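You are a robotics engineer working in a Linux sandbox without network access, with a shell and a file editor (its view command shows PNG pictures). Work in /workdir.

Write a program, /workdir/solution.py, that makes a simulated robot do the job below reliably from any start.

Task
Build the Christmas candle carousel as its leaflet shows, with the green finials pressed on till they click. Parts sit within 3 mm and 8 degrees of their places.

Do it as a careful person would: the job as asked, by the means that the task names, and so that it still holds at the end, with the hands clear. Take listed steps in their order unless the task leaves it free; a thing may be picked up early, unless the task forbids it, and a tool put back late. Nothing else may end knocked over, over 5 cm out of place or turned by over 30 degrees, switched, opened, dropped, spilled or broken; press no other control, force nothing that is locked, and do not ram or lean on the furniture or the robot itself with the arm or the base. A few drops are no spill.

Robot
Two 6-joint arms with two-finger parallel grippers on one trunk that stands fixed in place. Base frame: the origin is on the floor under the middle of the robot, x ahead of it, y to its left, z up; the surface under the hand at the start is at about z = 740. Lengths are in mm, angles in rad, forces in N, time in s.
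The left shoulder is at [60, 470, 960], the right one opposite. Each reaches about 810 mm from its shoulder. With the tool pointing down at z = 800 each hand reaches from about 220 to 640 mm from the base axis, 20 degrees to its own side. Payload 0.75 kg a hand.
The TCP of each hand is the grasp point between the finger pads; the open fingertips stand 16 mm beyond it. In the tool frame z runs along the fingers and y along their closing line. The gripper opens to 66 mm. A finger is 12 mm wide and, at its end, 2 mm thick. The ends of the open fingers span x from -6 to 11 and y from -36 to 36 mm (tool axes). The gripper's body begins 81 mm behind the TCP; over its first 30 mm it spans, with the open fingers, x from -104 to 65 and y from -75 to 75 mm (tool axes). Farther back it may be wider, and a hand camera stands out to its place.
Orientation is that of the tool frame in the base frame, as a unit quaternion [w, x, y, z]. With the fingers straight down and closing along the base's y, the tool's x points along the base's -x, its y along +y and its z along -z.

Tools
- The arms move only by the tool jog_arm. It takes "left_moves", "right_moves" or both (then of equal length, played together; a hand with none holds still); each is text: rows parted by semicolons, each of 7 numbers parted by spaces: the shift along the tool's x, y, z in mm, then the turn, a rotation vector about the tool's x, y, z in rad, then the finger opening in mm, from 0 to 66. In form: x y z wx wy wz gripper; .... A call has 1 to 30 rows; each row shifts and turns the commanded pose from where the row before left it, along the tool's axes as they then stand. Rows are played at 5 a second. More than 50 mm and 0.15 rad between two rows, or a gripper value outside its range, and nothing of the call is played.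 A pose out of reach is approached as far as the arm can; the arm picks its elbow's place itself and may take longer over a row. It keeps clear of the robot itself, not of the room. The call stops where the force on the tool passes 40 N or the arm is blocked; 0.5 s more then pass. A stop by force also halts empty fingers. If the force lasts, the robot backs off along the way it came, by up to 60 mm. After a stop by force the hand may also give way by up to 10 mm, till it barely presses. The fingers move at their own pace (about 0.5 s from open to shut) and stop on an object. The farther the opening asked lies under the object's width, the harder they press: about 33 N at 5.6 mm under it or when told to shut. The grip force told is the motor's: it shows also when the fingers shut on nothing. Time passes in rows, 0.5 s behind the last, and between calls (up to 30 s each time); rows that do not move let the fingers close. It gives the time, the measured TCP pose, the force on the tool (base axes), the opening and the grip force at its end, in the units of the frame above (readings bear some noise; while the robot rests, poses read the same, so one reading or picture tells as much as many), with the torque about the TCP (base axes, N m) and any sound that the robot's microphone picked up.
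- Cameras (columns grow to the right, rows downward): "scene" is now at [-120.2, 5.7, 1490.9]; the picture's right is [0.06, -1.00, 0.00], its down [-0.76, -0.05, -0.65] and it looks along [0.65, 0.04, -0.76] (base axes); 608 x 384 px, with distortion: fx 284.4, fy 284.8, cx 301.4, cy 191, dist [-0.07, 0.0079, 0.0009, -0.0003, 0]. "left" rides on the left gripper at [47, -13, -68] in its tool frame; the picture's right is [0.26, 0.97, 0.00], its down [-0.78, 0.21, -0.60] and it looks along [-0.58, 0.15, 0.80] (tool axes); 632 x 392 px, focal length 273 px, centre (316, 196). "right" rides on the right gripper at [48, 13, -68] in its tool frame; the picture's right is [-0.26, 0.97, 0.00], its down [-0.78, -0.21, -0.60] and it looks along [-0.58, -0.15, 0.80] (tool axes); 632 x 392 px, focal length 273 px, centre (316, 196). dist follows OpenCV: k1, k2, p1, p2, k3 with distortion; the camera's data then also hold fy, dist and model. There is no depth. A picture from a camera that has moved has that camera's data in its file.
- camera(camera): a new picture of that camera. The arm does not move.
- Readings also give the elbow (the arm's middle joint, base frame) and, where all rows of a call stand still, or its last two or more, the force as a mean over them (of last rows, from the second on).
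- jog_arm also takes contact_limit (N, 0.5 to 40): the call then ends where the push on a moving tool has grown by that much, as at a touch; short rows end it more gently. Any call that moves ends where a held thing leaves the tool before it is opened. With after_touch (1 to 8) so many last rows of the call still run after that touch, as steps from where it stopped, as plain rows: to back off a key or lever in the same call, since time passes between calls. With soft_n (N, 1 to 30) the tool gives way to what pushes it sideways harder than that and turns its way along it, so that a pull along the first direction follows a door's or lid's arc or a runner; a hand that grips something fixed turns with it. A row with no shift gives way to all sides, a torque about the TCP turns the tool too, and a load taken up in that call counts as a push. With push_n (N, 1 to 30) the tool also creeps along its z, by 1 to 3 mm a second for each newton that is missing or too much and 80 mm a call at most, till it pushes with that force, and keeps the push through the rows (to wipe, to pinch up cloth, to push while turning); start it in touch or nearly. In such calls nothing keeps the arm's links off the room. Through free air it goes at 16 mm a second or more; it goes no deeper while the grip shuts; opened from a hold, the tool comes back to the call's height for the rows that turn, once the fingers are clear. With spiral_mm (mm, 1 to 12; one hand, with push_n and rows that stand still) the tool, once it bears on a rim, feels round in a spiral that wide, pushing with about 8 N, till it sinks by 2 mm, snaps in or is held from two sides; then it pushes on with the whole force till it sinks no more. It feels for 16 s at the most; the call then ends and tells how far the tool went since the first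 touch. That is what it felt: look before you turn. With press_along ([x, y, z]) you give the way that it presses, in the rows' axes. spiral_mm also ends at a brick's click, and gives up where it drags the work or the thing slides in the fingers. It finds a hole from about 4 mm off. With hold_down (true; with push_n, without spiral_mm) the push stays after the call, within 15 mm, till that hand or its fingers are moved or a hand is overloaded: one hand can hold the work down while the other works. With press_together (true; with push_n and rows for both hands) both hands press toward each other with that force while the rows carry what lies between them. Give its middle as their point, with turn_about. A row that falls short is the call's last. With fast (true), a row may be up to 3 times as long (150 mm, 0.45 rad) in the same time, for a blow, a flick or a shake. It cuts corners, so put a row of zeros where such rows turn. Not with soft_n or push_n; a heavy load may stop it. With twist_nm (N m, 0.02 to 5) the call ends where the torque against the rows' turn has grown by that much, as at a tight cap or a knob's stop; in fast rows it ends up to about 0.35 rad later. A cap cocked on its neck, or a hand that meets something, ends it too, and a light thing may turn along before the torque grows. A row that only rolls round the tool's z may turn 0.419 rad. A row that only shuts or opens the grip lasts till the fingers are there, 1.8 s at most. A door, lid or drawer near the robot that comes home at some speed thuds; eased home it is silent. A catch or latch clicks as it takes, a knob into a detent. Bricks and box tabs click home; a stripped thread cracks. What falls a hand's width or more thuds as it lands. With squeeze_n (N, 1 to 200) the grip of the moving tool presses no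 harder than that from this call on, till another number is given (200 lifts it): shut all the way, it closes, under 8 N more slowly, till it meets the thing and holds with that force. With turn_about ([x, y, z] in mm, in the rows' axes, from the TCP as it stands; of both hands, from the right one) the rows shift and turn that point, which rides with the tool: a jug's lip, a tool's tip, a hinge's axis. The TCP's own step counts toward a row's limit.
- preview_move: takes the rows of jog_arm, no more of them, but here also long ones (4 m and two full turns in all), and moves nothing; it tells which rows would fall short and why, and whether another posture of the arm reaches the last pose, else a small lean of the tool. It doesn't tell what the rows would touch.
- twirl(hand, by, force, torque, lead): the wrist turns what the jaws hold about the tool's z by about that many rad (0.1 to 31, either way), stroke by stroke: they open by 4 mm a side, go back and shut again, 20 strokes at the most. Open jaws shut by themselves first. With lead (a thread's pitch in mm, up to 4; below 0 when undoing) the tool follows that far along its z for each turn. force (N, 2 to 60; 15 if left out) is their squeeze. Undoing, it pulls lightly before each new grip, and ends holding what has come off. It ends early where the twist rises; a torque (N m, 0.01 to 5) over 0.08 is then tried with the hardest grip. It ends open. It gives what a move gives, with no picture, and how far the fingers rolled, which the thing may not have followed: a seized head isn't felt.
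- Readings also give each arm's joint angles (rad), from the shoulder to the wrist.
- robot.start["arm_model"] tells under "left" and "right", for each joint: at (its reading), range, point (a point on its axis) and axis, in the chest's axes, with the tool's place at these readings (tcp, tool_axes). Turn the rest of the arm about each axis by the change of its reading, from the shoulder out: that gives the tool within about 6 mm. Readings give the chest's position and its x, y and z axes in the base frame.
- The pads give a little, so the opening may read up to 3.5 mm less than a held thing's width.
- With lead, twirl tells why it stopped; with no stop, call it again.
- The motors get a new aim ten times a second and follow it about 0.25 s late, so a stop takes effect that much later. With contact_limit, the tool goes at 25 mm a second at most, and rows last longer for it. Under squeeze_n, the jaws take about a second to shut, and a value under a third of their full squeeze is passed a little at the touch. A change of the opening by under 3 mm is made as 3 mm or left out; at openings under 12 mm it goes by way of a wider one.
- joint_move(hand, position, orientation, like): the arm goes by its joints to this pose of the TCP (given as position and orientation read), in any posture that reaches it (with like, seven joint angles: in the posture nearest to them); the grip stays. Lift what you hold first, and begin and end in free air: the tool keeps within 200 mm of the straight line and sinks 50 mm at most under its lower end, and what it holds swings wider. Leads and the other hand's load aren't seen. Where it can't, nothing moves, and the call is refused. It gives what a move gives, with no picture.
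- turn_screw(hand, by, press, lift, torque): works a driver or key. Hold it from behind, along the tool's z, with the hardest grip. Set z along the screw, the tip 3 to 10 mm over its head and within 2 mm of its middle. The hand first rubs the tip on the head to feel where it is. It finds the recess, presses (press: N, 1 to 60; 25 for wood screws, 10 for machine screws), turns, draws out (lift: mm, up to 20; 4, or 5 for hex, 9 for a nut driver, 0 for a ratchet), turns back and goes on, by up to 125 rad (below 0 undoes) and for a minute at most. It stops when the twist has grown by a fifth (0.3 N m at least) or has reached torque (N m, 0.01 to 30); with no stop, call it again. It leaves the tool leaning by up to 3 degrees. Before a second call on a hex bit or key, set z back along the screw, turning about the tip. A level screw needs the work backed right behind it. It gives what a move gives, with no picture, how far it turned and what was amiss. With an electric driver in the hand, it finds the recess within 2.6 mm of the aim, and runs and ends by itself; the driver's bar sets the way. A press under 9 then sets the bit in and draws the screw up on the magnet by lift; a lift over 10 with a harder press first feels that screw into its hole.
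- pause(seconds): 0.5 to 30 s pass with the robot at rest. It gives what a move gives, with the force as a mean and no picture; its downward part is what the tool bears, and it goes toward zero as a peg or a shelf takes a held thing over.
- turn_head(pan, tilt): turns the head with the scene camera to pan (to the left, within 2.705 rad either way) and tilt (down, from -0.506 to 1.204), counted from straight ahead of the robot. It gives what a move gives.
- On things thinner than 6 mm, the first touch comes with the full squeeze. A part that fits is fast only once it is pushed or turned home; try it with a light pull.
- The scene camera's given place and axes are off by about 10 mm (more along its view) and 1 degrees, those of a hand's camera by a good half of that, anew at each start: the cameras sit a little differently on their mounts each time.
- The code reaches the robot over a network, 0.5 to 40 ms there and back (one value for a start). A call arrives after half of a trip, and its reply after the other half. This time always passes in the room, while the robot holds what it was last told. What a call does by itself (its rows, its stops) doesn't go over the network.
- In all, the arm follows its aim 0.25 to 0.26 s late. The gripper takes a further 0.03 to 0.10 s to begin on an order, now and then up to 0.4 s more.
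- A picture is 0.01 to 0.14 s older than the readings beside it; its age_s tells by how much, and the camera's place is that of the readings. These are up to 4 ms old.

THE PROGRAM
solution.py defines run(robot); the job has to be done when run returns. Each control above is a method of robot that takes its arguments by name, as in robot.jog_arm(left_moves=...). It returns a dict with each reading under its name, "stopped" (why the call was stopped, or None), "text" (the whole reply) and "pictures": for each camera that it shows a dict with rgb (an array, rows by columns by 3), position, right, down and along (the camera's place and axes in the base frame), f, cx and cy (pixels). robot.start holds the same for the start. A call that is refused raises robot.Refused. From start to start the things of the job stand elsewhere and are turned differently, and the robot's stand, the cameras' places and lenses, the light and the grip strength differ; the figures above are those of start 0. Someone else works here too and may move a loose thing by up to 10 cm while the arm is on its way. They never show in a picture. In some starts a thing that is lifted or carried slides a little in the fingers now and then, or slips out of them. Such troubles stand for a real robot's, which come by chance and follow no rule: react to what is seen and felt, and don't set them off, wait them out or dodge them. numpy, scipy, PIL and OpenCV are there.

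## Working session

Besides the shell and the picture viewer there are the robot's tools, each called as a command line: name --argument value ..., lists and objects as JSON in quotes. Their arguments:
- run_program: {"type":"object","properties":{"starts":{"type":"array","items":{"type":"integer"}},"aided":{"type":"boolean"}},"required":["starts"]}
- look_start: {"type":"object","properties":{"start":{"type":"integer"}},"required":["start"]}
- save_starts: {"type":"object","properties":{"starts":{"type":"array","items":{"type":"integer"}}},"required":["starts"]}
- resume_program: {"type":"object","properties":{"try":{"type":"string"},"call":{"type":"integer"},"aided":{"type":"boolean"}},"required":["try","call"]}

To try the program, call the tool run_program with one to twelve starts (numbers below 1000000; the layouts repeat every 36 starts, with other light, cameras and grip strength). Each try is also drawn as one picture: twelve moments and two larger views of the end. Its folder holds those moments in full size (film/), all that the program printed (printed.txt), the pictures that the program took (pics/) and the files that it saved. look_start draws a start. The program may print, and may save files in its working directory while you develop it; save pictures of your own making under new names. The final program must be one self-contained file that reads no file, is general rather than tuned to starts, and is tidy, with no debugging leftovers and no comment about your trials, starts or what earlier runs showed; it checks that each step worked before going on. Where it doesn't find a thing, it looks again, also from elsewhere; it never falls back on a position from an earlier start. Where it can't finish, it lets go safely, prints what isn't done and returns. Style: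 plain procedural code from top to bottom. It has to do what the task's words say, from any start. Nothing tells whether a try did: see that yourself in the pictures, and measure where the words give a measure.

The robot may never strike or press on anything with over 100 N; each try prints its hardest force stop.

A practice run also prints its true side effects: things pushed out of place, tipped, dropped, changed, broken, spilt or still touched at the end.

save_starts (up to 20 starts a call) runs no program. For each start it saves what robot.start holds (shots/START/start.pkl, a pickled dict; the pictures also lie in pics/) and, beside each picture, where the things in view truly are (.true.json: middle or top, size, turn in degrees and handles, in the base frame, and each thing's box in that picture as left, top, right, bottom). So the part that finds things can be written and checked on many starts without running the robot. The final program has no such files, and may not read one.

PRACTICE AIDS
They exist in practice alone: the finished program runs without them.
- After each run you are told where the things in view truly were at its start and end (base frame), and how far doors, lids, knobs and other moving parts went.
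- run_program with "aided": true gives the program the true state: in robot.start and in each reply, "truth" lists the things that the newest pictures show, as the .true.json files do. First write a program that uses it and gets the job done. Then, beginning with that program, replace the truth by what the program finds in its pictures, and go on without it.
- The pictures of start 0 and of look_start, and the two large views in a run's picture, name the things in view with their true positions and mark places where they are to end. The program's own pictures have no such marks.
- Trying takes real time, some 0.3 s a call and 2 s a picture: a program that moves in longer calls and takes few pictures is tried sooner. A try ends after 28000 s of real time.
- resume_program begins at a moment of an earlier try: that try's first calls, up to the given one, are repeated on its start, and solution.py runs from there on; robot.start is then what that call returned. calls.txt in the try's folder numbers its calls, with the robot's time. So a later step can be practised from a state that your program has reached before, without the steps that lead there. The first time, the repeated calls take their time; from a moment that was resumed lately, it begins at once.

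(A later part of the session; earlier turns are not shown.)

run_program --starts '[100,101,102,103,104,105,106,107,108,109,110,111]'

```text
start 100: the program ran to its end; ended at 1340 s after 1134 calls; force stops 0; side effects: none; picture: runs/025_start100/film.png
truly, at the start (base frame, mm): turned pillar middle [486.0, 336.0, 811.0], turned -90.0 degrees; carousel candle middle [432.0, 336.0, 782.0], turned -90.0 degrees; turned pillar middle [486.0, 282.0, 811.0], turned -90.0 degrees; carousel candle middle [432.0, 282.0, 782.0], turned -90.0 degrees; turned pillar middle [486.0, 228.0, 811.0], turned -90.0 degrees; carousel candle middle [432.0, 228.0, 782.0], turned -90.0 degrees; turned pillar middle [486.0, 174.0, 811.0], turned -90.0 degrees; carousel candle middle [432.0, 174.0, 782.0], turned -90.0 degrees; carol singer middle [378.0, 309.0, 783.0], turned -90.0 degrees; carol singer middle [378.0, 255.0, 783.0], turned -90.0 degrees; carol singer middle [377.0, 219.0, 783.0], turned 93.0 degrees; carousel platform middle [494.0, -199.0, 831.0], turned -85.0 degrees; red top cross middle [287.0, -237.0, 769.0], turned -47.0 degrees; wooden rotor middle [509.0, -371.0, 777.0], turned -137.0 degrees; green finial middle [353.0, 429.0, 748.0], turned 90.0 degrees; green finial middle [400.0, 150.0, 766.0], turned -177.0 degrees
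truly, at the end (base frame, mm): turned pillar middle [372.0, -64.0, 826.0], turned -57.0 degrees; carousel candle middle [364.0, 86.0, 796.0], turned -162.0 degrees; turned pillar middle [426.0, 74.0, 826.0], turned -85.0 degrees; carousel candle middle [318.0, -31.0, 796.0], turned -60.0 degrees; turned pillar middle [330.0, 32.0, 826.0], turned -137.0 degrees; carousel candle middle [481.0, 40.0, 796.0], turned 87.0 degrees; turned pillar middle [468.0, -22.0, 826.0], turned 155.0 degrees; carousel candle middle [435.0, -76.0, 796.0], turned -23.0 degrees; carol singer middle [388.0, 33.0, 805.0], turned 132.0 degrees; carol singer middle [381.0, -20.0, 805.0], turned -135.0 degrees; carol singer middle [431.0, 1.0, 805.0], turned -79.0 degrees; carousel platform middle [400.0, 5.0, 846.0], turned -38.0 degrees; red top cross middle [399.0, 5.0, 884.0], turned 24.0 degrees; wooden rotor middle [400.0, 5.0, 933.0], turned -113.0 degrees; green finial middle [330.0, 32.0, 894.0], turned 118.0 degrees; green finial middle [468.0, -22.0, 894.0], turned 82.0 degrees
[c1134 v356] END calls 1134 robot s 1340.40 real 1882.18 cpu 187.77

start 101: the program ran to its end; ended at 1191 s after 1043 calls; force stops 0; side effects: none; picture: runs/025_start101/film.png
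truly, at the start (base frame, mm): turned pillar middle [586.0, 336.0, 811.0], turned -90.0 degrees; carousel candle middle [532.0, 336.0, 782.0], turned -90.0 degrees; turned pillar middle [586.0, 282.0, 811.0], turned -90.0 degrees; carousel candle middle [532.0, 282.0, 782.0], turned -90.0 degrees; turned pillar middle [586.0, 228.0, 811.0], turned -90.0 degrees; carousel candle middle [532.0, 228.0, 782.0], turned -90.0 degrees; turned pillar middle [586.0, 174.0, 811.0], turned -90.0 degrees; carousel candle middle [532.0, 174.0, 782.0], turned -90.0 degrees; carol singer middle [479.0, 160.0, 783.0], turned -35.0 degrees; carol singer middle [474.0, 265.0, 783.0], turned 81.0 degrees; carol singer middle [623.0, 358.0, 765.0], turned -37.0 degrees; carousel platform middle [603.0, -211.0, 831.0], turned -88.0 degrees; red top cross middle [434.0, -236.0, 769.0], turned -88.0 degrees; wooden rotor middle [573.0, -350.0, 776.0], turned -88.0 degrees; green finial middle [363.0, 351.0, 748.0], turned 146.0 degrees; green finial middle [370.0, 289.0, 748.0], turned -156.0 degrees
truly, at the end (base frame, mm): turned pillar middle [524.0, 78.0, 826.0], turned -114.0 degrees; carousel candle middle [579.0, 47.0, 796.0], turned -160.0 degrees; turned pillar middle [429.0, 36.0, 826.0], turned -123.0 degrees; carousel candle middle [461.0, 91.0, 796.0], turned -146.0 degrees; turned pillar middle [471.0, -59.0, 826.0], turned -116.0 degrees; carousel candle middle [417.0, -27.0, 796.0], turned -63.0 degrees; turned pillar middle [566.0, -16.0, 827.0], turned 165.0 degrees; carousel candle middle [534.0, -71.0, 796.0], turned -20.0 degrees; carol singer middle [495.0, -21.0, 805.0], turned -57.0 degrees; carol singer middle [525.0, 24.0, 805.0], turned -68.0 degrees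; carol singer middle [471.0, 28.0, 805.0], turned 22.0 degrees; carousel platform middle [497.0, 10.0, 846.0], turned -124.0 degrees; red top cross middle [497.0, 10.0, 884.0], turned -156.0 degrees; wooden rotor middle [497.0, 10.0, 933.0], turned -20.0 degrees; green finial middle [524.0, 78.0, 894.0], turned 97.0 degrees; green finial middle [429.0, 36.0, 894.0], turned -128.0 degrees
[c1043 v320] END calls 1043 robot s 1190.80 real 1621.43 cpu 148.14

start 102: the program ran to its end; ended at 1352 s after 1087 calls; force stops 0; side effects: none; picture: runs/025_start102/film.png
truly, at the start (base frame, mm): turned pillar middle [536.0, 286.0, 811.0], turned -90.0 degrees; carousel candle middle [482.0, 286.0, 782.0], turned -90.0 degrees; turned pillar middle [536.0, 232.0, 811.0], turned -90.0 degrees; carousel candle middle [482.0, 232.0, 782.0], turned -90.0 degrees; turned pillar middle [536.0, 178.0, 811.0], turned -90.0 degrees; carousel candle middle [482.0, 178.0, 782.0], turned -90.0 degrees; turned pillar middle [536.0, 124.0, 811.0], turned -90.0 degrees; carousel candle middle [482.0, 124.0, 782.0], turned -90.0 degrees; carol singer middle [450.0, 213.0, 783.0], turned -144.0 degrees; carol singer middle [385.0, 145.0, 783.0], turned 66.0 degrees; carol singer middle [361.0, 103.0, 783.0], turned -14.0 degrees; carousel platform middle [530.0, -260.0, 831.0], turned -90.0 degrees; red top cross middle [360.0, -281.0, 769.0], turned -90.0 degrees; wooden rotor middle [496.0, -398.0, 776.0], turned -90.0 degrees; green finial middle [307.0, 316.0, 748.0], turned 160.0 degrees; green finial middle [560.0, 78.0, 748.0], turned -110.0 degrees
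truly, at the end (base frame, mm): turned pillar middle [477.0, 27.0, 826.0], turned -117.0 degrees; carousel candle middle [365.0, -74.0, 796.0], turned -114.0 degrees; turned pillar middle [380.0, -11.0, 826.0], turned -114.0 degrees; carousel candle middle [482.0, 232.0, 782.0], turned -90.0 degrees; turned pillar middle [418.0, -108.0, 826.0], turned -132.0 degrees; carousel candle middle [531.0, -9.0, 796.0], turned 131.0 degrees; turned pillar middle [515.0, -70.0, 826.0], turned 166.0 degrees; carol singer middle [422.0, -24.0, 805.0], turned 176.0 degrees; carol singer middle [476.0, -27.0, 805.0], turned -101.0 degrees; carol singer middle [445.0, -72.0, 805.0], turned -11.0 degrees; carousel platform middle [448.0, -41.0, 846.0], turned -5.0 degrees; red top cross middle [448.0, -40.0, 884.0], turned -159.0 degrees; wooden rotor middle [496.0, -398.0, 776.0], turned -90.0 degrees; green finial middle [380.0, -11.0, 894.0], turned 143.0 degrees; green finial middle [515.0, -70.0, 894.0], turned 8.0 degrees; green finial middle [418.0, -108.0, 894.0], turned 143.0 degrees
<run_path>.Trouble: there is no way to set a candle
[c1087 v315] END calls 1087 robot s 1351.70 real 1763.45 cpu 191.56

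start 103: the program ran to its end; ended at 1068 s after 882 calls; force stops 7, the hardest at 54 N; side effects: none; picture: runs/025_start103/film.png
truly, at the start (base frame, mm): turned pillar middle [536.0, 336.0, 811.0], turned -90.0 degrees; carousel candle middle [482.0, 336.0, 782.0], turned -90.0 degrees; turned pillar middle [536.0, 282.0, 811.0], turned -90.0 degrees; carousel candle middle [482.0, 282.0, 782.0], turned -90.0 degrees; turned pillar middle [536.0, 228.0, 811.0], turned -90.0 degrees; carousel candle middle [482.0, 228.0, 782.0], turned -90.0 degrees; turned pillar middle [536.0, 174.0, 811.0], turned -90.0 degrees; carousel candle middle [482.0, 174.0, 782.0], turned -90.0 degrees; carol singer middle [382.0, 229.0, 783.0], turned 58.0 degrees; carol singer middle [410.0, 308.0, 783.0], turned 20.0 degrees; carol singer middle [566.0, 114.0, 749.0], turned 0.0 degrees; carousel platform middle [541.0, -225.0, 831.0], turned -88.0 degrees; red top cross middle [371.0, -249.0, 769.0], turned -88.0 degrees; wooden rotor middle [413.0, -419.0, 776.0], turned 168.0 degrees; green finial middle [310.0, 334.0, 748.0], turned 132.0 degrees; green finial middle [338.0, 235.0, 748.0], turned -173.0 degrees
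truly, at the end (base frame, mm): turned pillar middle [479.0, 79.0, 826.0], turned -105.0 degrees; carousel candle middle [482.0, 337.0, 782.0], turned -90.0 degrees; turned pillar middle [383.0, 38.0, 827.0], turned -129.0 degrees; carousel candle middle [483.0, 283.0, 782.0], turned -90.0 degrees; turned pillar middle [423.0, -58.0, 826.0], turned -113.0 degrees; carousel candle middle [483.0, 229.0, 782.0], turned -90.0 degrees; turned pillar middle [518.0, -18.0, 827.0], turned 138.0 degrees; carousel candle middle [483.0, 175.0, 782.0], turned -90.0 degrees; carol singer middle [445.0, -20.0, 805.0], turned -8.0 degrees; carol singer middle [480.0, 21.0, 805.0], turned -162.0 degrees; carol singer middle [427.0, 31.0, 805.0], turned 3.0 degrees; carousel platform middle [451.0, 11.0, 846.0], turned -10.0 degrees; red top cross middle [451.0, 11.0, 884.0], turned -157.0 degrees; wooden rotor middle [413.0, -419.0, 776.0], turned 168.0 degrees; green finial middle [423.0, -58.0, 894.0], turned 162.0 degrees; green finial middle [383.0, 38.0, 894.0], turned -42.0 degrees
<run_path>.Trouble: the right hand has no view of the place
[c882 v252] END calls 882 robot s 1068.30 real 1480.51 cpu 146.90

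start 104: the program ran to its end; ended at 1411 s after 1135 calls; force stops 0; side effects: none; picture: runs/025_start104/film.png
truly, at the start (base frame, mm): turned pillar middle [542.0, 325.0, 811.0], turned -90.0 degrees; carousel candle middle [488.0, 325.0, 782.0], turned -90.0 degrees; turned pillar middle [542.0, 271.0, 811.0], turned -90.0 degrees; carousel candle middle [488.0, 271.0, 782.0], turned -90.0 degrees; turned pillar middle [542.0, 217.0, 811.0], turned -90.0 degrees; carousel candle middle [488.0, 217.0, 782.0], turned -90.0 degrees; turned pillar middle [542.0, 163.0, 811.0], turned -90.0 degrees; carousel candle middle [488.0, 163.0, 782.0], turned -90.0 degrees; carol singer middle [446.0, 283.0, 783.0], turned 146.0 degrees; carol singer middle [438.0, 392.0, 749.0], turned -7.0 degrees; carol singer middle [406.0, 291.0, 783.0], turned -103.0 degrees; carousel platform middle [541.0, -193.0, 831.0], turned -87.0 degrees; red top cross middle [373.0, -221.0, 769.0], turned -87.0 degrees; wooden rotor middle [433.0, -401.0, 776.0], turned 44.0 degrees; green finial middle [298.0, 333.0, 748.0], turned 92.0 degrees; green finial middle [357.0, 249.0, 766.0], turned -167.0 degrees
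truly, at the end (base frame, mm): turned pillar middle [477.0, 78.0, 826.0], turned -118.0 degrees; carousel candle middle [531.0, 44.0, 796.0], turned 97.0 degrees; turned pillar middle [381.0, 38.0, 826.0], turned -125.0 degrees; carousel candle middle [367.0, -25.0, 796.0], turned -151.0 degrees; turned pillar middle [421.0, -59.0, 826.0], turned -115.0 degrees; turned pillar middle [518.0, -18.0, 826.0], turned 143.0 degrees; carousel candle middle [488.0, 163.0, 782.0], turned -93.0 degrees; carol singer middle [478.0, 23.0, 805.0], turned -8.0 degrees; carol singer middle [424.0, 29.0, 805.0], turned -126.0 degrees; carol singer middle [446.0, -21.0, 805.0], turned -141.0 degrees; carousel platform middle [449.0, 10.0, 846.0], turned -6.0 degrees; red top cross middle [450.0, 10.0, 884.0], turned -157.0 degrees; wooden rotor middle [433.0, -401.0, 776.0], turned 44.0 degrees; green finial middle [477.0, 78.0, 894.0], turned 33.0 degrees; green finial middle [421.0, -59.0, 894.0], turned -165.0 degrees; green finial middle [381.0, 38.0, 894.0], turned 146.0 degrees
<run_path>.Trouble: there is no way to set a candle
[c1135 v355] END calls 1135 robot s 1411.20 real 2023.57 cpu 202.88

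start 105: the program ran to its end; ended at 1066 s after 889 calls; force stops 1, the hardest at 40 N; side effects: carousel finial is still touched; picture: runs/025_start105/film.png
truly, at the start (base frame, mm): turned pillar middle [586.0, 386.0, 811.0], turned -90.0 degrees; carousel candle middle [532.0, 386.0, 782.0], turned -90.0 degrees; turned pillar middle [586.0, 332.0, 811.0], turned -90.0 degrees; carousel candle middle [532.0, 332.0, 782.0], turned -90.0 degrees; turned pillar middle [586.0, 278.0, 811.0], turned -90.0 degrees; carousel candle middle [532.0, 278.0, 782.0], turned -90.0 degrees; turned pillar middle [586.0, 224.0, 811.0], turned -90.0 degrees; carousel candle middle [532.0, 224.0, 782.0], turned -90.0 degrees; carol singer middle [623.0, 208.0, 765.0], turned 142.0 degrees; carol singer middle [438.0, 265.0, 783.0], turned -128.0 degrees; carol singer middle [480.0, 224.0, 783.0], turned -78.0 degrees; carousel platform middle [597.0, -136.0, 831.0], turned -91.0 degrees; red top cross middle [427.0, -154.0, 769.0], turned -91.0 degrees; wooden rotor middle [561.0, -274.0, 776.0], turned -91.0 degrees; green finial middle [411.0, 486.0, 748.0], turned 99.0 degrees; green finial middle [513.0, 184.0, 748.0], turned -82.0 degrees
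truly, at the end (base frame, mm): turned pillar middle [524.0, 124.0, 826.0], turned -103.0 degrees; carousel candle middle [531.0, 387.0, 782.0], turned -90.0 degrees; turned pillar middle [429.0, 81.0, 827.0], turned -116.0 degrees; carousel candle middle [531.0, 333.0, 782.0], turned -90.0 degrees; turned pillar middle [473.0, -14.0, 826.0], turned -114.0 degrees; carousel candle middle [532.0, 279.0, 782.0], turned -90.0 degrees; turned pillar middle [567.0, 29.0, 826.0], turned 148.0 degrees; carousel candle middle [532.0, 225.0, 782.0], turned -90.0 degrees; carol singer middle [474.0, 73.0, 805.0], turned 44.0 degrees; carol singer middle [527.0, 67.0, 805.0], turned 55.0 degrees; carol singer middle [495.0, 24.0, 805.0], turned -117.0 degrees; carousel platform middle [499.0, 55.0, 846.0], turned -127.0 degrees; red top cross middle [498.0, 55.0, 884.0], turned -156.0 degrees; wooden rotor middle [561.0, -274.0, 776.0], turned -91.0 degrees; green finial middle [524.0, 124.0, 894.0], turned 63.0 degrees; green finial middle [567.0, 29.0, 895.0], turned 123.0 degrees
<run_path>.Trouble: there is no place for the finial
[c889 v275] END calls 889 robot s 1066.00 real 1509.57 cpu 142.92

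start 106: the program ran to its end; ended at 1529 s after 1338 calls; force stops 0; side effects: none; picture: runs/025_start106/film.png
truly, at the start (base frame, mm): turned pillar middle [586.0, 336.0, 811.0], turned -90.0 degrees; carousel candle middle [532.0, 336.0, 782.0], turned -90.0 degrees; turned pillar middle [586.0, 282.0, 811.0], turned -90.0 degrees; carousel candle middle [532.0, 282.0, 782.0], turned -90.0 degrees; turned pillar middle [586.0, 228.0, 811.0], turned -90.0 degrees; carousel candle middle [532.0, 228.0, 782.0], turned -90.0 degrees; turned pillar middle [586.0, 174.0, 811.0], turned -90.0 degrees; carousel candle middle [532.0, 174.0, 782.0], turned -90.0 degrees; carol singer middle [489.0, 285.0, 783.0], turned 108.0 degrees; carol singer middle [479.0, 165.0, 783.0], turned -72.0 degrees; carol singer middle [641.0, 182.0, 749.0], turned -132.0 degrees; carousel platform middle [582.0, -205.0, 831.0], turned -92.0 degrees; red top cross middle [411.0, -220.0, 769.0], turned -92.0 degrees; wooden rotor middle [557.0, -409.0, 776.0], turned 168.0 degrees; green finial middle [367.0, 344.0, 748.0], turned -72.0 degrees; green finial middle [528.0, 377.0, 752.0], turned 58.0 degrees
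truly, at the end (base frame, mm): turned pillar middle [521.0, 77.0, 826.0], turned -112.0 degrees; carousel candle middle [418.0, -32.0, 796.0], turned -35.0 degrees; turned pillar middle [429.0, 30.0, 826.0], turned -124.0 degrees; carousel candle middle [458.0, 87.0, 797.0], turned -150.0 degrees; turned pillar middle [475.0, -62.0, 826.0], turned -162.0 degrees; carousel candle middle [577.0, 48.0, 796.0], turned 142.0 degrees; turned pillar middle [568.0, -16.0, 826.0], turned -125.0 degrees; carousel candle middle [538.0, -71.0, 796.0], turned -54.0 degrees; carol singer middle [527.0, 20.0, 805.0], turned -34.0 degrees; carol singer middle [494.0, -23.0, 805.0], turned -99.0 degrees; carol singer middle [473.0, 27.0, 805.0], turned 91.0 degrees; carousel platform middle [498.0, 8.0, 846.0], turned -128.0 degrees; red top cross middle [499.0, 8.0, 884.0], turned -153.0 degrees; wooden rotor middle [557.0, -409.0, 776.0], turned 168.0 degrees; green finial middle [521.0, 77.0, 894.0], turned -96.0 degrees; green finial middle [429.0, 30.0, 894.0], turned -34.0 degrees
<run_path>.Trouble: the left hand has no view of the place
[c1338 v452] END calls 1338 robot s 1529.40 real 2212.19 cpu 230.90

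start 107: the program ran to its end; ended at 1019 s after 827 calls; force stops 7, the hardest at 58 N; side effects: none; picture: runs/025_start107/film.png
truly, at the start (base frame, mm): turned pillar middle [514.0, 382.0, 811.0], turned -93.0 degrees; carousel candle middle [460.0, 386.0, 782.0], turned -93.0 degrees; turned pillar middle [511.0, 329.0, 811.0], turned -93.0 degrees; carousel candle middle [457.0, 332.0, 782.0], turned -93.0 degrees; turned pillar middle [508.0, 275.0, 811.0], turned -93.0 degrees; carousel candle middle [454.0, 278.0, 782.0], turned -93.0 degrees; turned pillar middle [505.0, 221.0, 811.0], turned -93.0 degrees; carousel candle middle [451.0, 224.0, 782.0], turned -93.0 degrees; carol singer middle [296.0, 335.0, 749.0], turned -97.0 degrees; carol singer middle [414.0, 364.0, 783.0], turned -29.0 degrees; carol singer middle [372.0, 349.0, 783.0], turned -93.0 degrees; carousel platform middle [539.0, -149.0, 831.0], turned -88.0 degrees; red top cross middle [332.0, -172.0, 769.0], turned -94.0 degrees; wooden rotor middle [478.0, -347.0, 776.0], turned -1.0 degrees; green finial middle [356.0, 461.0, 748.0], turned 171.0 degrees; green finial middle [580.0, 391.0, 748.0], turned -94.0 degrees
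truly, at the end (base frame, mm): turned pillar middle [426.0, -9.0, 826.0], turned -54.0 degrees; carousel candle middle [460.0, 386.0, 782.0], turned -93.0 degrees; turned pillar middle [476.0, 130.0, 826.0], turned -83.0 degrees; carousel candle middle [457.0, 332.0, 782.0], turned -93.0 degrees; turned pillar middle [382.0, 86.0, 826.0], turned -138.0 degrees; carousel candle middle [454.0, 278.0, 782.0], turned -93.0 degrees; turned pillar middle [520.0, 35.0, 827.0], turned 111.0 degrees; carousel candle middle [451.0, 225.0, 782.0], turned -93.0 degrees; carol singer middle [425.0, 77.0, 805.0], turned 177.0 degrees; carol singer middle [478.0, 75.0, 805.0], turned 178.0 degrees; carol singer middle [450.0, 30.0, 805.0], turned -141.0 degrees; carousel platform middle [451.0, 61.0, 846.0], turned -122.0 degrees; red top cross middle [451.0, 60.0, 884.0], turned 25.0 degrees; wooden rotor middle [478.0, -347.0, 776.0], turned -1.0 degrees; green finial middle [426.0, -9.0, 894.0], turned -176.0 degrees; green finial middle [382.0, 86.0, 894.0], turned -139.0 degrees
<run_path>.Trouble: the right hand has no view of the place
[c827 v227] END calls 827 robot s 1018.90 real 1297.49 cpu 130.54

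start 108: the program ran to its end; ended at 1029 s after 804 calls; force stops 0; side effects: none; picture: runs/025_start108/film.png
truly, at the start (base frame, mm): turned pillar middle [554.0, 435.0, 811.0], turned -87.0 degrees; carousel candle middle [500.0, 432.0, 782.0], turned -87.0 degrees; turned pillar middle [557.0, 381.0, 811.0], turned -87.0 degrees; carousel candle middle [503.0, 378.0, 782.0], turned -87.0 degrees; turned pillar middle [560.0, 327.0, 811.0], turned -87.0 degrees; carousel candle middle [506.0, 324.0, 782.0], turned -87.0 degrees; turned pillar middle [564.0, 273.0, 811.0], turned -87.0 degrees; carousel candle middle [510.0, 270.0, 782.0], turned -87.0 degrees; carol singer middle [464.0, 386.0, 783.0], turned -158.0 degrees; carol singer middle [428.0, 491.0, 749.0], turned 1.0 degrees; carol singer middle [382.0, 279.0, 783.0], turned -100.0 degrees; carousel platform middle [552.0, -131.0, 831.0], turned -95.0 degrees; red top cross middle [380.0, -135.0, 769.0], turned -95.0 degrees; wooden rotor middle [471.0, -308.0, 777.0], turned -90.0 degrees; green finial middle [316.0, 496.0, 748.0], turned 109.0 degrees; green finial middle [380.0, 248.0, 766.0], turned 85.0 degrees
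truly, at the end (base frame, mm): turned pillar middle [380.0, 134.0, 826.0], turned 44.0 degrees; turned pillar middle [514.0, 75.0, 826.0], turned -124.0 degrees; carousel candle middle [509.0, 361.0, 782.0], turned -90.0 degrees; turned pillar middle [417.0, 37.0, 827.0], turned -77.0 degrees; carousel candle middle [509.0, 307.0, 782.0], turned -90.0 degrees; turned pillar middle [476.0, 171.0, 826.0], turned -107.0 degrees; carousel candle middle [509.0, 253.0, 782.0], turned -90.0 degrees; carol singer middle [475.0, 116.0, 805.0], turned 14.0 degrees; carol singer middle [422.0, 123.0, 805.0], turned -59.0 degrees; carol singer middle [443.0, 73.0, 805.0], turned -124.0 degrees; carousel platform middle [447.0, 104.0, 846.0], turned -127.0 degrees; red top cross middle [447.0, 104.0, 884.0], turned -69.0 degrees; wooden rotor middle [471.0, -308.0, 777.0], turned -90.0 degrees; green finial middle [316.0, 496.0, 748.0], turned 109.0 degrees; green finial middle [514.0, 75.0, 894.0], turned -133.0 degrees; green finial middle [417.0, 37.0, 894.0], turned -129.0 degrees
<run_path>.Trouble: the finial is not where it was
[c804 v229] END calls 804 robot s 1029.00 real 1327.09 cpu 195.92

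start 109: the program ran to its end; ended at 1380 s after 1133 calls; force stops 0; side effects: none; picture: runs/025_start109/film.png
truly, at the start (base frame, mm): turned pillar middle [536.0, 436.0, 811.0], turned -90.0 degrees; carousel candle middle [482.0, 436.0, 782.0], turned -90.0 degrees; turned pillar middle [536.0, 382.0, 811.0], turned -90.0 degrees; carousel candle middle [482.0, 382.0, 782.0], turned -90.0 degrees; turned pillar middle [536.0, 328.0, 811.0], turned -90.0 degrees; carousel candle middle [482.0, 328.0, 782.0], turned -90.0 degrees; turned pillar middle [536.0, 274.0, 811.0], turned -90.0 degrees; carousel candle middle [482.0, 274.0, 782.0], turned -90.0 degrees; carol singer middle [575.0, 210.0, 749.0], turned -155.0 degrees; carol singer middle [320.0, 417.0, 749.0], turned 112.0 degrees; carol singer middle [569.0, 351.0, 765.0], turned -18.0 degrees; carousel platform middle [537.0, -100.0, 831.0], turned -84.0 degrees; red top cross middle [346.0, -179.0, 769.0], turned 10.0 degrees; wooden rotor middle [533.0, -294.0, 776.0], turned 172.0 degrees; green finial middle [327.0, 451.0, 748.0], turned 167.0 degrees; green finial middle [392.0, 339.0, 766.0], turned 85.0 degrees
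truly, at the end (base frame, mm): turned pillar middle [530.0, 57.0, 826.0], turned -111.0 degrees; carousel candle middle [425.0, 164.0, 796.0], turned -121.0 degrees; turned pillar middle [435.0, 14.0, 826.0], turned -57.0 degrees; carousel candle middle [379.0, 46.0, 796.0], turned -72.0 degrees; turned pillar middle [487.0, 151.0, 826.0], turned -90.0 degrees; carousel candle middle [542.0, 120.0, 796.0], turned 48.0 degrees; turned pillar middle [392.0, 109.0, 826.0], turned -106.0 degrees; carousel candle middle [497.0, 2.0, 796.0], turned 5.0 degrees; carol singer middle [437.0, 103.0, 805.0], turned -166.0 degrees; carol singer middle [490.0, 94.0, 805.0], turned 164.0 degrees; carol singer middle [456.0, 53.0, 805.0], turned -180.0 degrees; carousel platform middle [461.0, 83.0, 846.0], turned -9.0 degrees; red top cross middle [461.0, 83.0, 884.0], turned 114.0 degrees; wooden rotor middle [461.0, 83.0, 933.0], turned -83.0 degrees; green finial middle [487.0, 151.0, 894.0], turned 41.0 degrees; green finial middle [435.0, 14.0, 894.0], turned -173.0 degrees
[c1133 v341] END calls 1133 robot s 1379.70 real 1927.98 cpu 211.51

start 110: the program ran to its end; ended at 1108 s after 896 calls; force stops 0; side effects: none; picture: runs/025_start110/film.png
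truly, at the start (base frame, mm): turned pillar middle [613.0, 376.0, 811.0], turned -91.0 degrees; carousel candle middle [559.0, 376.0, 782.0], turned -91.0 degrees; turned pillar middle [612.0, 322.0, 811.0], turned -91.0 degrees; carousel candle middle [558.0, 322.0, 782.0], turned -91.0 degrees; turned pillar middle [612.0, 268.0, 811.0], turned -91.0 degrees; carousel candle middle [558.0, 268.0, 782.0], turned -91.0 degrees; turned pillar middle [611.0, 214.0, 811.0], turned -91.0 degrees; carousel candle middle [557.0, 214.0, 782.0], turned -91.0 degrees; carol singer middle [386.0, 306.0, 749.0], turned -78.0 degrees; carol singer middle [587.0, 439.0, 749.0], turned -173.0 degrees; carol singer middle [412.0, 212.0, 765.0], turned 54.0 degrees; carousel platform middle [571.0, -149.0, 831.0], turned -88.0 degrees; red top cross middle [401.0, -175.0, 769.0], turned -88.0 degrees; wooden rotor middle [589.0, -350.0, 776.0], turned -169.0 degrees; green finial middle [410.0, 369.0, 748.0], turned 114.0 degrees; green finial middle [541.0, 428.0, 752.0], turned 154.0 degrees
truly, at the end (base frame, mm): turned pillar middle [564.0, 30.0, 826.0], turned -49.0 degrees; carousel candle middle [559.0, 377.0, 782.0], turned -91.0 degrees; turned pillar middle [467.0, -8.0, 826.0], turned -83.0 degrees; carousel candle middle [558.0, 323.0, 782.0], turned -91.0 degrees; turned pillar middle [526.0, 127.0, 826.0], turned -111.0 degrees; turned pillar middle [429.0, 88.0, 826.0], turned -114.0 degrees; carousel candle middle [557.0, 215.0, 782.0], turned -91.0 degrees; carol singer middle [524.0, 72.0, 805.0], turned -42.0 degrees; carol singer middle [471.0, 77.0, 805.0], turned 92.0 degrees; carol singer middle [493.0, 28.0, 805.0], turned 62.0 degrees; carousel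 platform middle [496.0, 59.0, 846.0], turned -126.0 degrees; red top cross middle [496.0, 59.0, 884.0], turned 21.0 degrees; wooden rotor middle [589.0, -350.0, 776.0], turned -169.0 degrees; green finial middle [526.0, 127.0, 894.0], turned 123.0 degrees; green finial middle [508.0, 175.0, 748.0], turned 97.0 degrees; green finial middle [564.0, 30.0, 894.0], turned 81.0 degrees
<run_path>.Trouble: there is no way to set a finial
[c896 v254] END calls 896 robot s 1108.10 real 1437.40 cpu 188.67

start 111: the program ran to its end; ended at 672 s after 608 calls; force stops 0; side effects: carousel finial is still touched; picture: runs/025_start111/film.png
truly, at the start (base frame, mm): turned pillar middle [545.0, 324.0, 811.0], turned -92.0 degrees; carousel candle middle [491.0, 326.0, 782.0], turned -92.0 degrees; turned pillar middle [542.0, 270.0, 811.0], turned -92.0 degrees; carousel candle middle [488.0, 272.0, 782.0], turned -92.0 degrees; turned pillar middle [540.0, 216.0, 811.0], turned -92.0 degrees; carousel candle middle [486.0, 218.0, 782.0], turned -92.0 degrees; turned pillar middle [538.0, 162.0, 811.0], turned -92.0 degrees; carousel candle middle [484.0, 164.0, 782.0], turned -92.0 degrees; carol singer middle [457.0, 285.0, 783.0], turned -139.0 degrees; carol singer middle [451.0, 209.0, 783.0], turned -7.0 degrees; carol singer middle [408.0, 150.0, 783.0], turned -16.0 degrees; carousel platform middle [552.0, -215.0, 831.0], turned -89.0 degrees; red top cross middle [361.0, -250.0, 769.0], turned -3.0 degrees; wooden rotor middle [519.0, -354.0, 776.0], turned -89.0 degrees; green finial middle [368.0, 436.0, 748.0], turned 100.0 degrees; green finial middle [381.0, 222.0, 766.0], turned 149.0 degrees
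truly, at the end (base frame, mm): turned pillar middle [474.0, 79.0, 826.0], turned -117.0 degrees; carousel candle middle [489.0, 327.0, 782.0], turned -92.0 degrees; turned pillar middle [379.0, 37.0, 826.0], turned -127.0 degrees; carousel candle middle [487.0, 273.0, 782.0], turned -92.0 degrees; turned pillar middle [422.0, -58.0, 827.0], turned -114.0 degrees; carousel candle middle [485.0, 219.0, 782.0], turned -92.0 degrees; turned pillar middle [516.0, -16.0, 826.0], turned 130.0 degrees; carousel candle middle [483.0, 165.0, 782.0], turned -92.0 degrees; carol singer middle [421.0, 29.0, 805.0], turned -176.0 degrees; carol singer middle [475.0, 25.0, 805.0], turned -140.0 degrees; carol singer middle [445.0, -19.0, 805.0], turned 58.0 degrees; carousel platform middle [447.0, 11.0, 846.0], turned -4.0 degrees; red top cross middle [447.0, 11.0, 884.0], turned -66.0 degrees; wooden rotor middle [519.0, -354.0, 776.0], turned -89.0 degrees; green finial middle [368.0, 436.0, 748.0], turned 100.0 degrees; green finial middle [438.0, 117.0, 1435.0], turned 94.0 degrees
<run_path>.Trouble: there is no place for the finial
[c608 v190] END calls 608 robot s 671.90 real 835.20 cpu 75.63
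```

View /workdir/runs/025_start100/film.png

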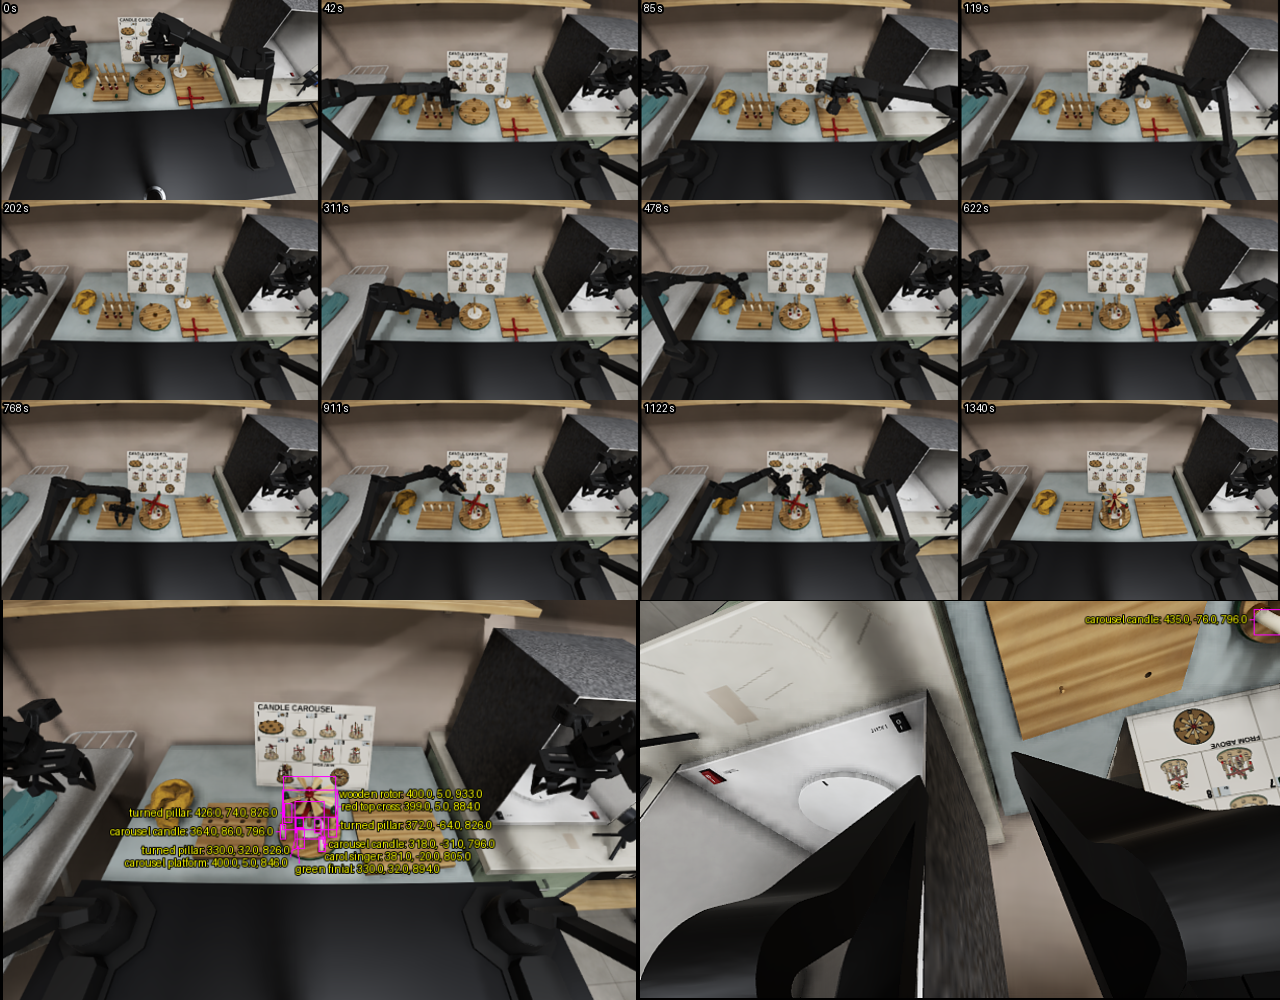

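```bash
cd /workdir && for s in 100 101 102 103 104 105 106 107 108 109 110 111; do echo "== $s"; ./lg 25_$s "SAVE found" | grep "TROUBLE\|RESULT.*False\|route\|Error\|HEARD [^s]\|JOG\|JM\|REFUSED\|get clear" | cut -c1-110 | uniq -f2 | head -22; done
```

```text
== 100
[c248 v64] REFUSED left it found no way there; nothing moved [-0.56 0.8 0.93 -0.79 1.43 1.72]
[c314 v84] REFUSED left it found no way there; nothing moved [-0.76 0.44 1.66 -0.87 0.64 1.55]
[c570 v170] TROUBLE the finial is not where it was
[c570 v170] get clear left [56.64 50.5 53.41 76.23]
[c601 v176] route room left 0.93 [6.18 9.8]
[c676 v194] JOG right stopped in row 4 (right hand): the held thing left the tool; the commanded pose is now t
[c702 v202] RESULT finial False 0.82 [2.07 -2.22 -0.84 -0.04 -0.04 -0.]
[c790 v224] REFUSED left it found no way there; nothing moved [-1.05 0.13 2.29 -0.07 -0.73 0.11]
[c1049 v324] route room right 0.57 [9.8 5.2]
[c1080 v340] route room right 0.70 [4.66 9.13]
== 101
[c280 v76] REFUSED left it found no way there; nothing moved [-0.5 0.66 1.12 -0.75 1.04 1.38]
[c349 v96] REFUSED left it found no way there; nothing moved [-0.59 0.92 0.56 -0.81 1.01 1.05]
[c561 v164] REFUSED left it found no way there; nothing moved [-0.59 0.76 0.94 -1.04 0.8 -1.76]
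[c691 v194] REFUSED left it found no way there; nothing moved [-0.88 0.3 2.09 0.04 -0.82 -0.01]
[c799 v224] REFUSED left it found no way there; nothing moved [-0.46 0.9 0.9 -1.11 1.01 1.65]
[c800 v224] REFUSED left it found no way there; nothing moved [-0.37 0.59 1.57 -0.49 0.23 0.79]
[c963 v296] TROUBLE the candle does not go in
== 102
[c253 v73] route room left 0.97 [9.8 5.3]
[c254 v73] REFUSED left it found no way there; nothing moved [-0.68 0.33 1.09 -0.86 0.92 1.47]
[c328 v97] REFUSED left it found no way there; nothing moved [-0.7 0.84 0.71 -0.88 0.86 1.09]
[c446 v129] REFUSED left it found no way there; nothing moved [-0.69 0.3 1.83 0.26 1.02 0.74]
[c461 v135] RESULT finial False 0.72 [1.19 2.8 1.05 0.05 -0. 0.]
[c620 v183] route room left 0.99 [9.8 2.22]
[c636 v185] REFUSED left it found no way there; nothing moved [-1.18 0.83 0.91 0.68 0.87 2.08]
[c637 v185] REFUSED left it found no way there; nothing moved [-1.06 0.46 1.54 -0.56 0.1 1.67]
[c641 v185] REFUSED left it found no way there; nothing moved [-1.18 0.68 0.95 0.68 0.86 2.08]
[c642 v185] REFUSED left it found no way there; nothing moved [-1.09 0.4 1.42 -0.27 0.29 1.8]
[c741 v211] REFUSED left it found no way there; nothing moved [-0.95 0.34 2.08 0.11 -0.87 -0.06]
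[c742 v211] REFUSED left it found no way there; nothing moved [-0.84 0.27 2.23 0.28 -0.17 0.63]
[c902 v265] REFUSED left it found no way there; nothing moved [-0.47 0.84 0.88 -0.95 1.18 1.51]
[c927 v274] TROUBLE the candle is not where it was
[c1000 v295] TROUBLE there is no way to set a candle
== 103
[c274 v76] REFUSED left it found no way there; nothing moved [-0.56 0.73 0.98 -0.63 1.26 1.48]
[c311 v86] REFUSED left it found no way there; nothing moved [-0.95 0.29 2.1 -0.15 -1.01 0.11]
[c333 v94] route room left 0.78 [4.48 8.56]
[c346 v96] REFUSED left it found no way there; nothing moved [-0.64 0.83 0.67 -0.76 1.11 1.14]
[c627 v196] REFUSED left it found no way there; nothing moved [-0.63 0.69 0.97 -0.88 0.92 1.38]
[c711 v216] REFUSED left it found no way there; nothing moved [-0.38 0.74 1.28 -1.47 1.46 -0.97]
[c810 v240] JM STOPPED stopped (left hand): the force on the tool passed its limit at 42 N (the readings are f
[c811 v240] TROUBLE the right hand has no view of the place
[c821 v242] JM STOPPED stopped (left hand): the force on the tool passed its limit at 47 N (the readings are f
[c822 v242] TROUBLE the right hand has no view of the place
[c833 v244] JM STOPPED stopped (left hand): the force on the tool passed its limit at 54 N (the readings are f
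[c834 v244] TROUBLE the right hand has no view of the place
[c845 v246] JM STOPPED stopped (left hand): the force on the tool passed its limit at 40 N (the readings are f
[c846 v246] TROUBLE the right hand has no view of the place
[c857 v248] JM STOPPED stopped (left hand): the force on the tool passed its limit at 44 N (the readings are f
[c858 v248] TROUBLE the right hand has no view of the place
[c869 v250] JM STOPPED stopped (left hand): the force on the tool passed its limit at 40 N (the readings are f
[c870 v250] TROUBLE the right hand has no view of the place
[c881 v252] JM STOPPED stopped (left hand): the force on the tool passed its limit at 40 N (the readings are f
[c882 v252] TROUBLE the right hand has no view of the place
== 104
[c245 v70] REFUSED left it found no way there; nothing moved [-0.54 0.72 1.01 -0.69 1.26 1.47]
[c340 v98] REFUSED left it found no way there; nothing moved [-0.61 0.81 0.7 -0.82 1.11 1.14]
[c540 v162] REFUSED left it found no way there; nothing moved [-0.65 0.56 1.22 -0.95 0.66 -1.86]
[c589 v172] REFUSED left it found no way there; nothing moved [-1.26 0.73 1.08 1.28 1.17 1.35]
[c676 v192] REFUSED left it found no way there; nothing moved [-0.82 0.06 2.48 0.23 -0.89 -0.11]
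[c710 v200] JOG left stopped in row 3 (left hand): the held thing left the tool; the commanded pose is now the
[c775 v220] route room left 0.30 [9.8 0.5]
[c800 v229] TROUBLE the candle is not where it was
[c829 v235] REFUSED left it found no way there; nothing moved [-0.5 0.67 0.85 -0.84 1.22 1.57]
[c889 v271] TROUBLE the candle does not go in
[c953 v307] REFUSED left it found no way there; nothing moved [-1.29 0.3 1.15 0.91 1.34 -1.82]
[c1006 v325] REFUSED left it found no way there; nothing moved [-0.47 0.81 0.82 -0.93 1.25 -1.72]
[c1024 v333] TROUBLE there is no way to set a candle
== 105
[c277 v75] REFUSED left it found no way there; nothing moved [-0.41 0.74 0.95 -0.73 1.28 1.47]
[c651 v201] REFUSED left it found no way there; nothing moved [-0.44 0.49 1.09 -1.38 1. 1.74]
[c683 v209] JOG right stopped in row 1 (right hand): the force on the tool passed its limit at 40 N (the readi
[c738 v221] REFUSED left it found no way there; nothing moved [-0.26 0.94 1.01 -1.36 1.54 -1.17]
[c819 v239] REFUSED left it found no way there; nothing moved [-1.08 0.32 1.51 0.83 1.07 1.4]
[c820 v239] REFUSED left it found no way there; nothing moved [-0.95 0.36 1.9 -0.18 0.17 0.93]
[c835 v245] HEARD pop, pop
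[c882 v275] TROUBLE the finial does not go in
[c884 v275] TROUBLE there is no place for the finial
== 106
[c277 v74] REFUSED left it found no way there; nothing moved [-0.48 0.69 1.13 -0.84 1.04 1.43]
[c373 v104] route room left 0.74 [2.27 5.44]
[c375 v104] REFUSED left it found no way there; nothing moved [-1.01 0.44 1.57 1.31 0.67 1.46]
[c657 v206] REFUSED left it found no way there; nothing moved [-0.61 0.85 0.94 -0.82 0.71 -2.07]
[c658 v206] REFUSED left it found no way there; nothing moved [-0.44 0.53 1.73 0.2 0.04 -1.22]
[c662 v206] REFUSED left it found no way there; nothing moved [-0.61 0.7 0.97 -0.82 0.71 -2.07]
[c663 v206] REFUSED left it found no way there; nothing moved [-0.49 0.45 1.57 -0.05 0.2 -1.43]
[c749 v226] REFUSED left it found no way there; nothing moved [-0.38 0.8 0.86 -1.1 1.46 -1.4]
[c750 v226] REFUSED left it found no way there; nothing moved [-0.43 0.44 1.74 -0.83 0.56 -0.55]
[c829 v245] TROUBLE the candle is not where it was
[c954 v297] TROUBLE the candle does not go in
[c958 v297] REFUSED right it found no way there; nothing moved [1.18 0.71 1.17 -0.95 1.27 1.83]
[c1007 v313] REFUSED right it found no way there; nothing moved [0.47 0.41 1.5 0.8 0.75 -1.27]
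[c1077 v343] REFUSED left it found no way there; nothing moved [-0.32 0.75 1.15 -1.19 1.07 1.72]
[c1102 v352] TROUBLE the candle is not where it was
[c1254 v420] TROUBLE the candle does not go in
[c1257 v420] REFUSED left it found no way there; nothing moved [-0.5 0.57 1.37 -0.89 1.1 1.84]
[c1319 v448] route room right 0.30 [9.8 8.97]
[c1319 v448] TROUBLE the left hand has no view of the place
[c1329 v450] route room right 0.30 [9.8 8.97]
[c1329 v450] TROUBLE the left hand has no view of the place
[c1338 v452] route room right 0.30 [9.8 8.97]
== 107
[c258 v70] REFUSED left it found no way there; nothing moved [-0.53 0.76 1.03 -0.72 1.27 1.78]
[c350 v98] REFUSED left it found no way there; nothing moved [-0.53 0.8 0.84 -0.82 1.21 1.52]
[c576 v174] REFUSED left it found no way there; nothing moved [-0.59 0.45 1.44 -1.06 0.59 -1.73]
[c577 v174] REFUSED left it found no way there; nothing moved [-0.42 0.3 1.95 -0.11 0.07 -1.06]
[c581 v174] REFUSED left it found no way there; nothing moved [-0.59 0.45 1.44 -1.06 0.59 -1.73]
[c582 v174] REFUSED left it found no way there; nothing moved [-0.46 0.27 1.84 -0.34 0.2 -1.23]
[c754 v215] JM STOPPED stopped (left hand): the force on the tool passed its limit at 58 N (the readings are f
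[c755 v215] TROUBLE the right hand has no view of the place
[c766 v217] JM STOPPED stopped (left hand): the force on the tool passed its limit at 54 N (the readings are f
[c767 v217] TROUBLE the right hand has no view of the place
[c778 v219] JM STOPPED stopped (left hand): the force on the tool passed its limit at 48 N (the readings are f
[c779 v219] TROUBLE the right hand has no view of the place
[c790 v221] JM STOPPED stopped (left hand): the force on the tool passed its limit at 56 N (the readings are f
[c791 v221] TROUBLE the right hand has no view of the place
[c802 v223] JM STOPPED stopped (left hand): the force on the tool passed its limit at 54 N (the readings are f
[c803 v223] TROUBLE the right hand has no view of the place
[c814 v225] JM STOPPED stopped (left hand): the force on the tool passed its limit at 49 N (the readings are f
[c815 v225] TROUBLE the right hand has no view of the place
[c826 v227] JM STOPPED stopped (left hand): the force on the tool passed its limit at 57 N (the readings are f
[c827 v227] TROUBLE the right hand has no view of the place
== 108
[c256 v72] REFUSED left it found no way there; nothing moved [-0.45 0.76 1.11 -0.79 1.37 1.95]
[c317 v90] REFUSED left it found no way there; nothing moved [-0.78 0.09 2.57 0. -0.79 -0.06]
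[c337 v98] route room left 0.83 [5.61 8.87]
[c343 v99] TROUBLE the pillar is not where it was
[c545 v161] REFUSED left it found no way there; nothing moved [-0.63 -0.01 2.42 0.61 -0.89 -0.44]
[c610 v185] route room left 0.51 [9.8 3.14]
[c616 v186] TROUBLE the finial is not where it was
[c616 v186] route room left 0.99 [2.8 9.8]
[c637 v191] TROUBLE the finial is not where it was
[c698 v205] route room left 0.62 [9.8 1.91]
[c709 v207] TROUBLE the finial is not where it was
[c709 v207] get clear left [15.94 1.15 2.77 61.55]
[c738 v213] TROUBLE the finial is not where it was
[c796 v227] route room left 0.44 [9.8 1.75]
[c804 v229] TROUBLE the finial is not where it was
== 109
[c316 v84] route room left 0.99 [3.85 9.32]
[c329 v86] REFUSED left it found no way there; nothing moved [-0.78 -0.02 2.38 0.05 -1.19 -0.01]
[c632 v185] REFUSED left it found no way there; nothing moved [-0.42 0.8 0.91 -1.21 1.33 1.79]
[c773 v215] REFUSED left it found no way there; nothing moved [-0.77 0.16 2.43 0.23 -1.09 -0.08]
[c774 v215] REFUSED left it found no way there; nothing moved [-0.71 0.25 2.25 0.05 -0.36 -1.41]
[c775 v215] REFUSED left it found no way there; nothing moved [-0.68 0.3 2.17 -0.04 0.01 -2.08]
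[c777 v215] REFUSED left it found no way there; nothing moved [-0.77 0.16 2.43 0.23 -1.09 -0.08]
[c778 v215] REFUSED left it found no way there; nothing moved [-0.71 0.17 2.27 0.04 -0.36 -1.41]
[c779 v215] REFUSED left it found no way there; nothing moved [-0.68 0.18 2.19 -0.05 0.01 -2.07]
[c781 v215] REFUSED left it found no way there; nothing moved [-0.77 -0.09 2.3 0.36 -0.62 -0.27]
[c782 v215] REFUSED left it found no way there; nothing moved [-0.71 -0.06 2.11 0.15 0.09 -1.54]
[c785 v215] REFUSED left it found no way there; nothing moved [-0.77 -0.09 2.3 0.36 -0.62 -0.27]
[c805 v223] route room left 0.90 [3.92 9.8]
[c807 v223] REFUSED left it found no way there; nothing moved [-1.23 0.65 1.01 1.27 1.88 -1.78]
[c957 v273] REFUSED left it found no way there; nothing moved [-0.28 0.89 0.8 -0.78 1.48 1.73]
== 110
[c220 v60] REFUSED left it found no way there; nothing moved [-1.04 0.79 1.03 0.89 1.09 -1.69]
[c221 v60] REFUSED left it found no way there; nothing moved [-0.97 0.54 1.64 -0.22 0.24 -0.54]
[c225 v60] REFUSED left it found no way there; nothing moved [-1.04 0.79 1.03 0.89 1.09 -1.69]
[c226 v60] REFUSED left it found no way there; nothing moved [-0.99 0.53 1.51 0.02 0.46 -0.79]
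[c361 v100] REFUSED left it found no way there; nothing moved [-0.8 0.44 2.03 -0.11 -0.69 0.04]
[c702 v206] HEARD thud
[c705 v208] RESULT finial False 0.02 [-0.22 -6.55 1.33 0. -0.06 -0.]
[c705 v208] TROUBLE the finial does not sit right
[c758 v222] RESULT finial False 0.76 [3.03 -9.75 -2.1 -0.11 -0.02 0.]
[c811 v234] TROUBLE there is no way to set a finial
== 111
[c259 v74] REFUSED left it found no way there; nothing moved [-0.55 0.67 1.1 -0.68 1.2 1.45]
[c325 v94] REFUSED left it found no way there; nothing moved [-0.6 0.94 0.44 -0.83 1.31 1.17]
[c570 v188] route room left 0.83 [9.8 1.32]
[c586 v190] REFUSED left it found no way there; nothing moved [-0.69 0.73 1.09 -0.63 0.71 -2.18]
[c587 v190] REFUSED left it found no way there; nothing moved [-0.73 0.32 1.76 -0.94 0.24 -0.54]
[c588 v190] REFUSED left it found no way there; nothing moved [-0.74 0.11 2.09 -1.09 0.01 0.27]
[c590 v190] REFUSED left it found no way there; nothing moved [-0.69 0.58 1.13 -0.63 0.71 -2.18]
[c591 v190] REFUSED left it found no way there; nothing moved [-0.73 0.17 1.79 -0.95 0.24 -0.53]
[c592 v190] REFUSED left it found no way there; nothing moved [-0.74 -0.04 2.12 -1.11 0.01 0.29]
[c594 v190] REFUSED left it found no way there; nothing moved [-0.69 0.69 0.73 -0.46 1.06 -2.44]
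[c595 v190] REFUSED left it found no way there; nothing moved [-0.72 0.13 1.43 -1.55 0.3 0.05]
[c599 v190] REFUSED left it found no way there; nothing moved [-0.63 0.47 1.22 -0.59 0.86 -2.21]
[c600 v190] REFUSED left it found no way there; nothing moved [-0.7 0.03 1.54 -1.64 0.3 -0.16]
[c601 v190] JM STOPPED None [-0.01 -0. 0.02 -0.3 -0.02 0.31]
[c601 v190] TROUBLE the left arm was stopped on its way
[c603 v190] TROUBLE there is no place for the finial
```

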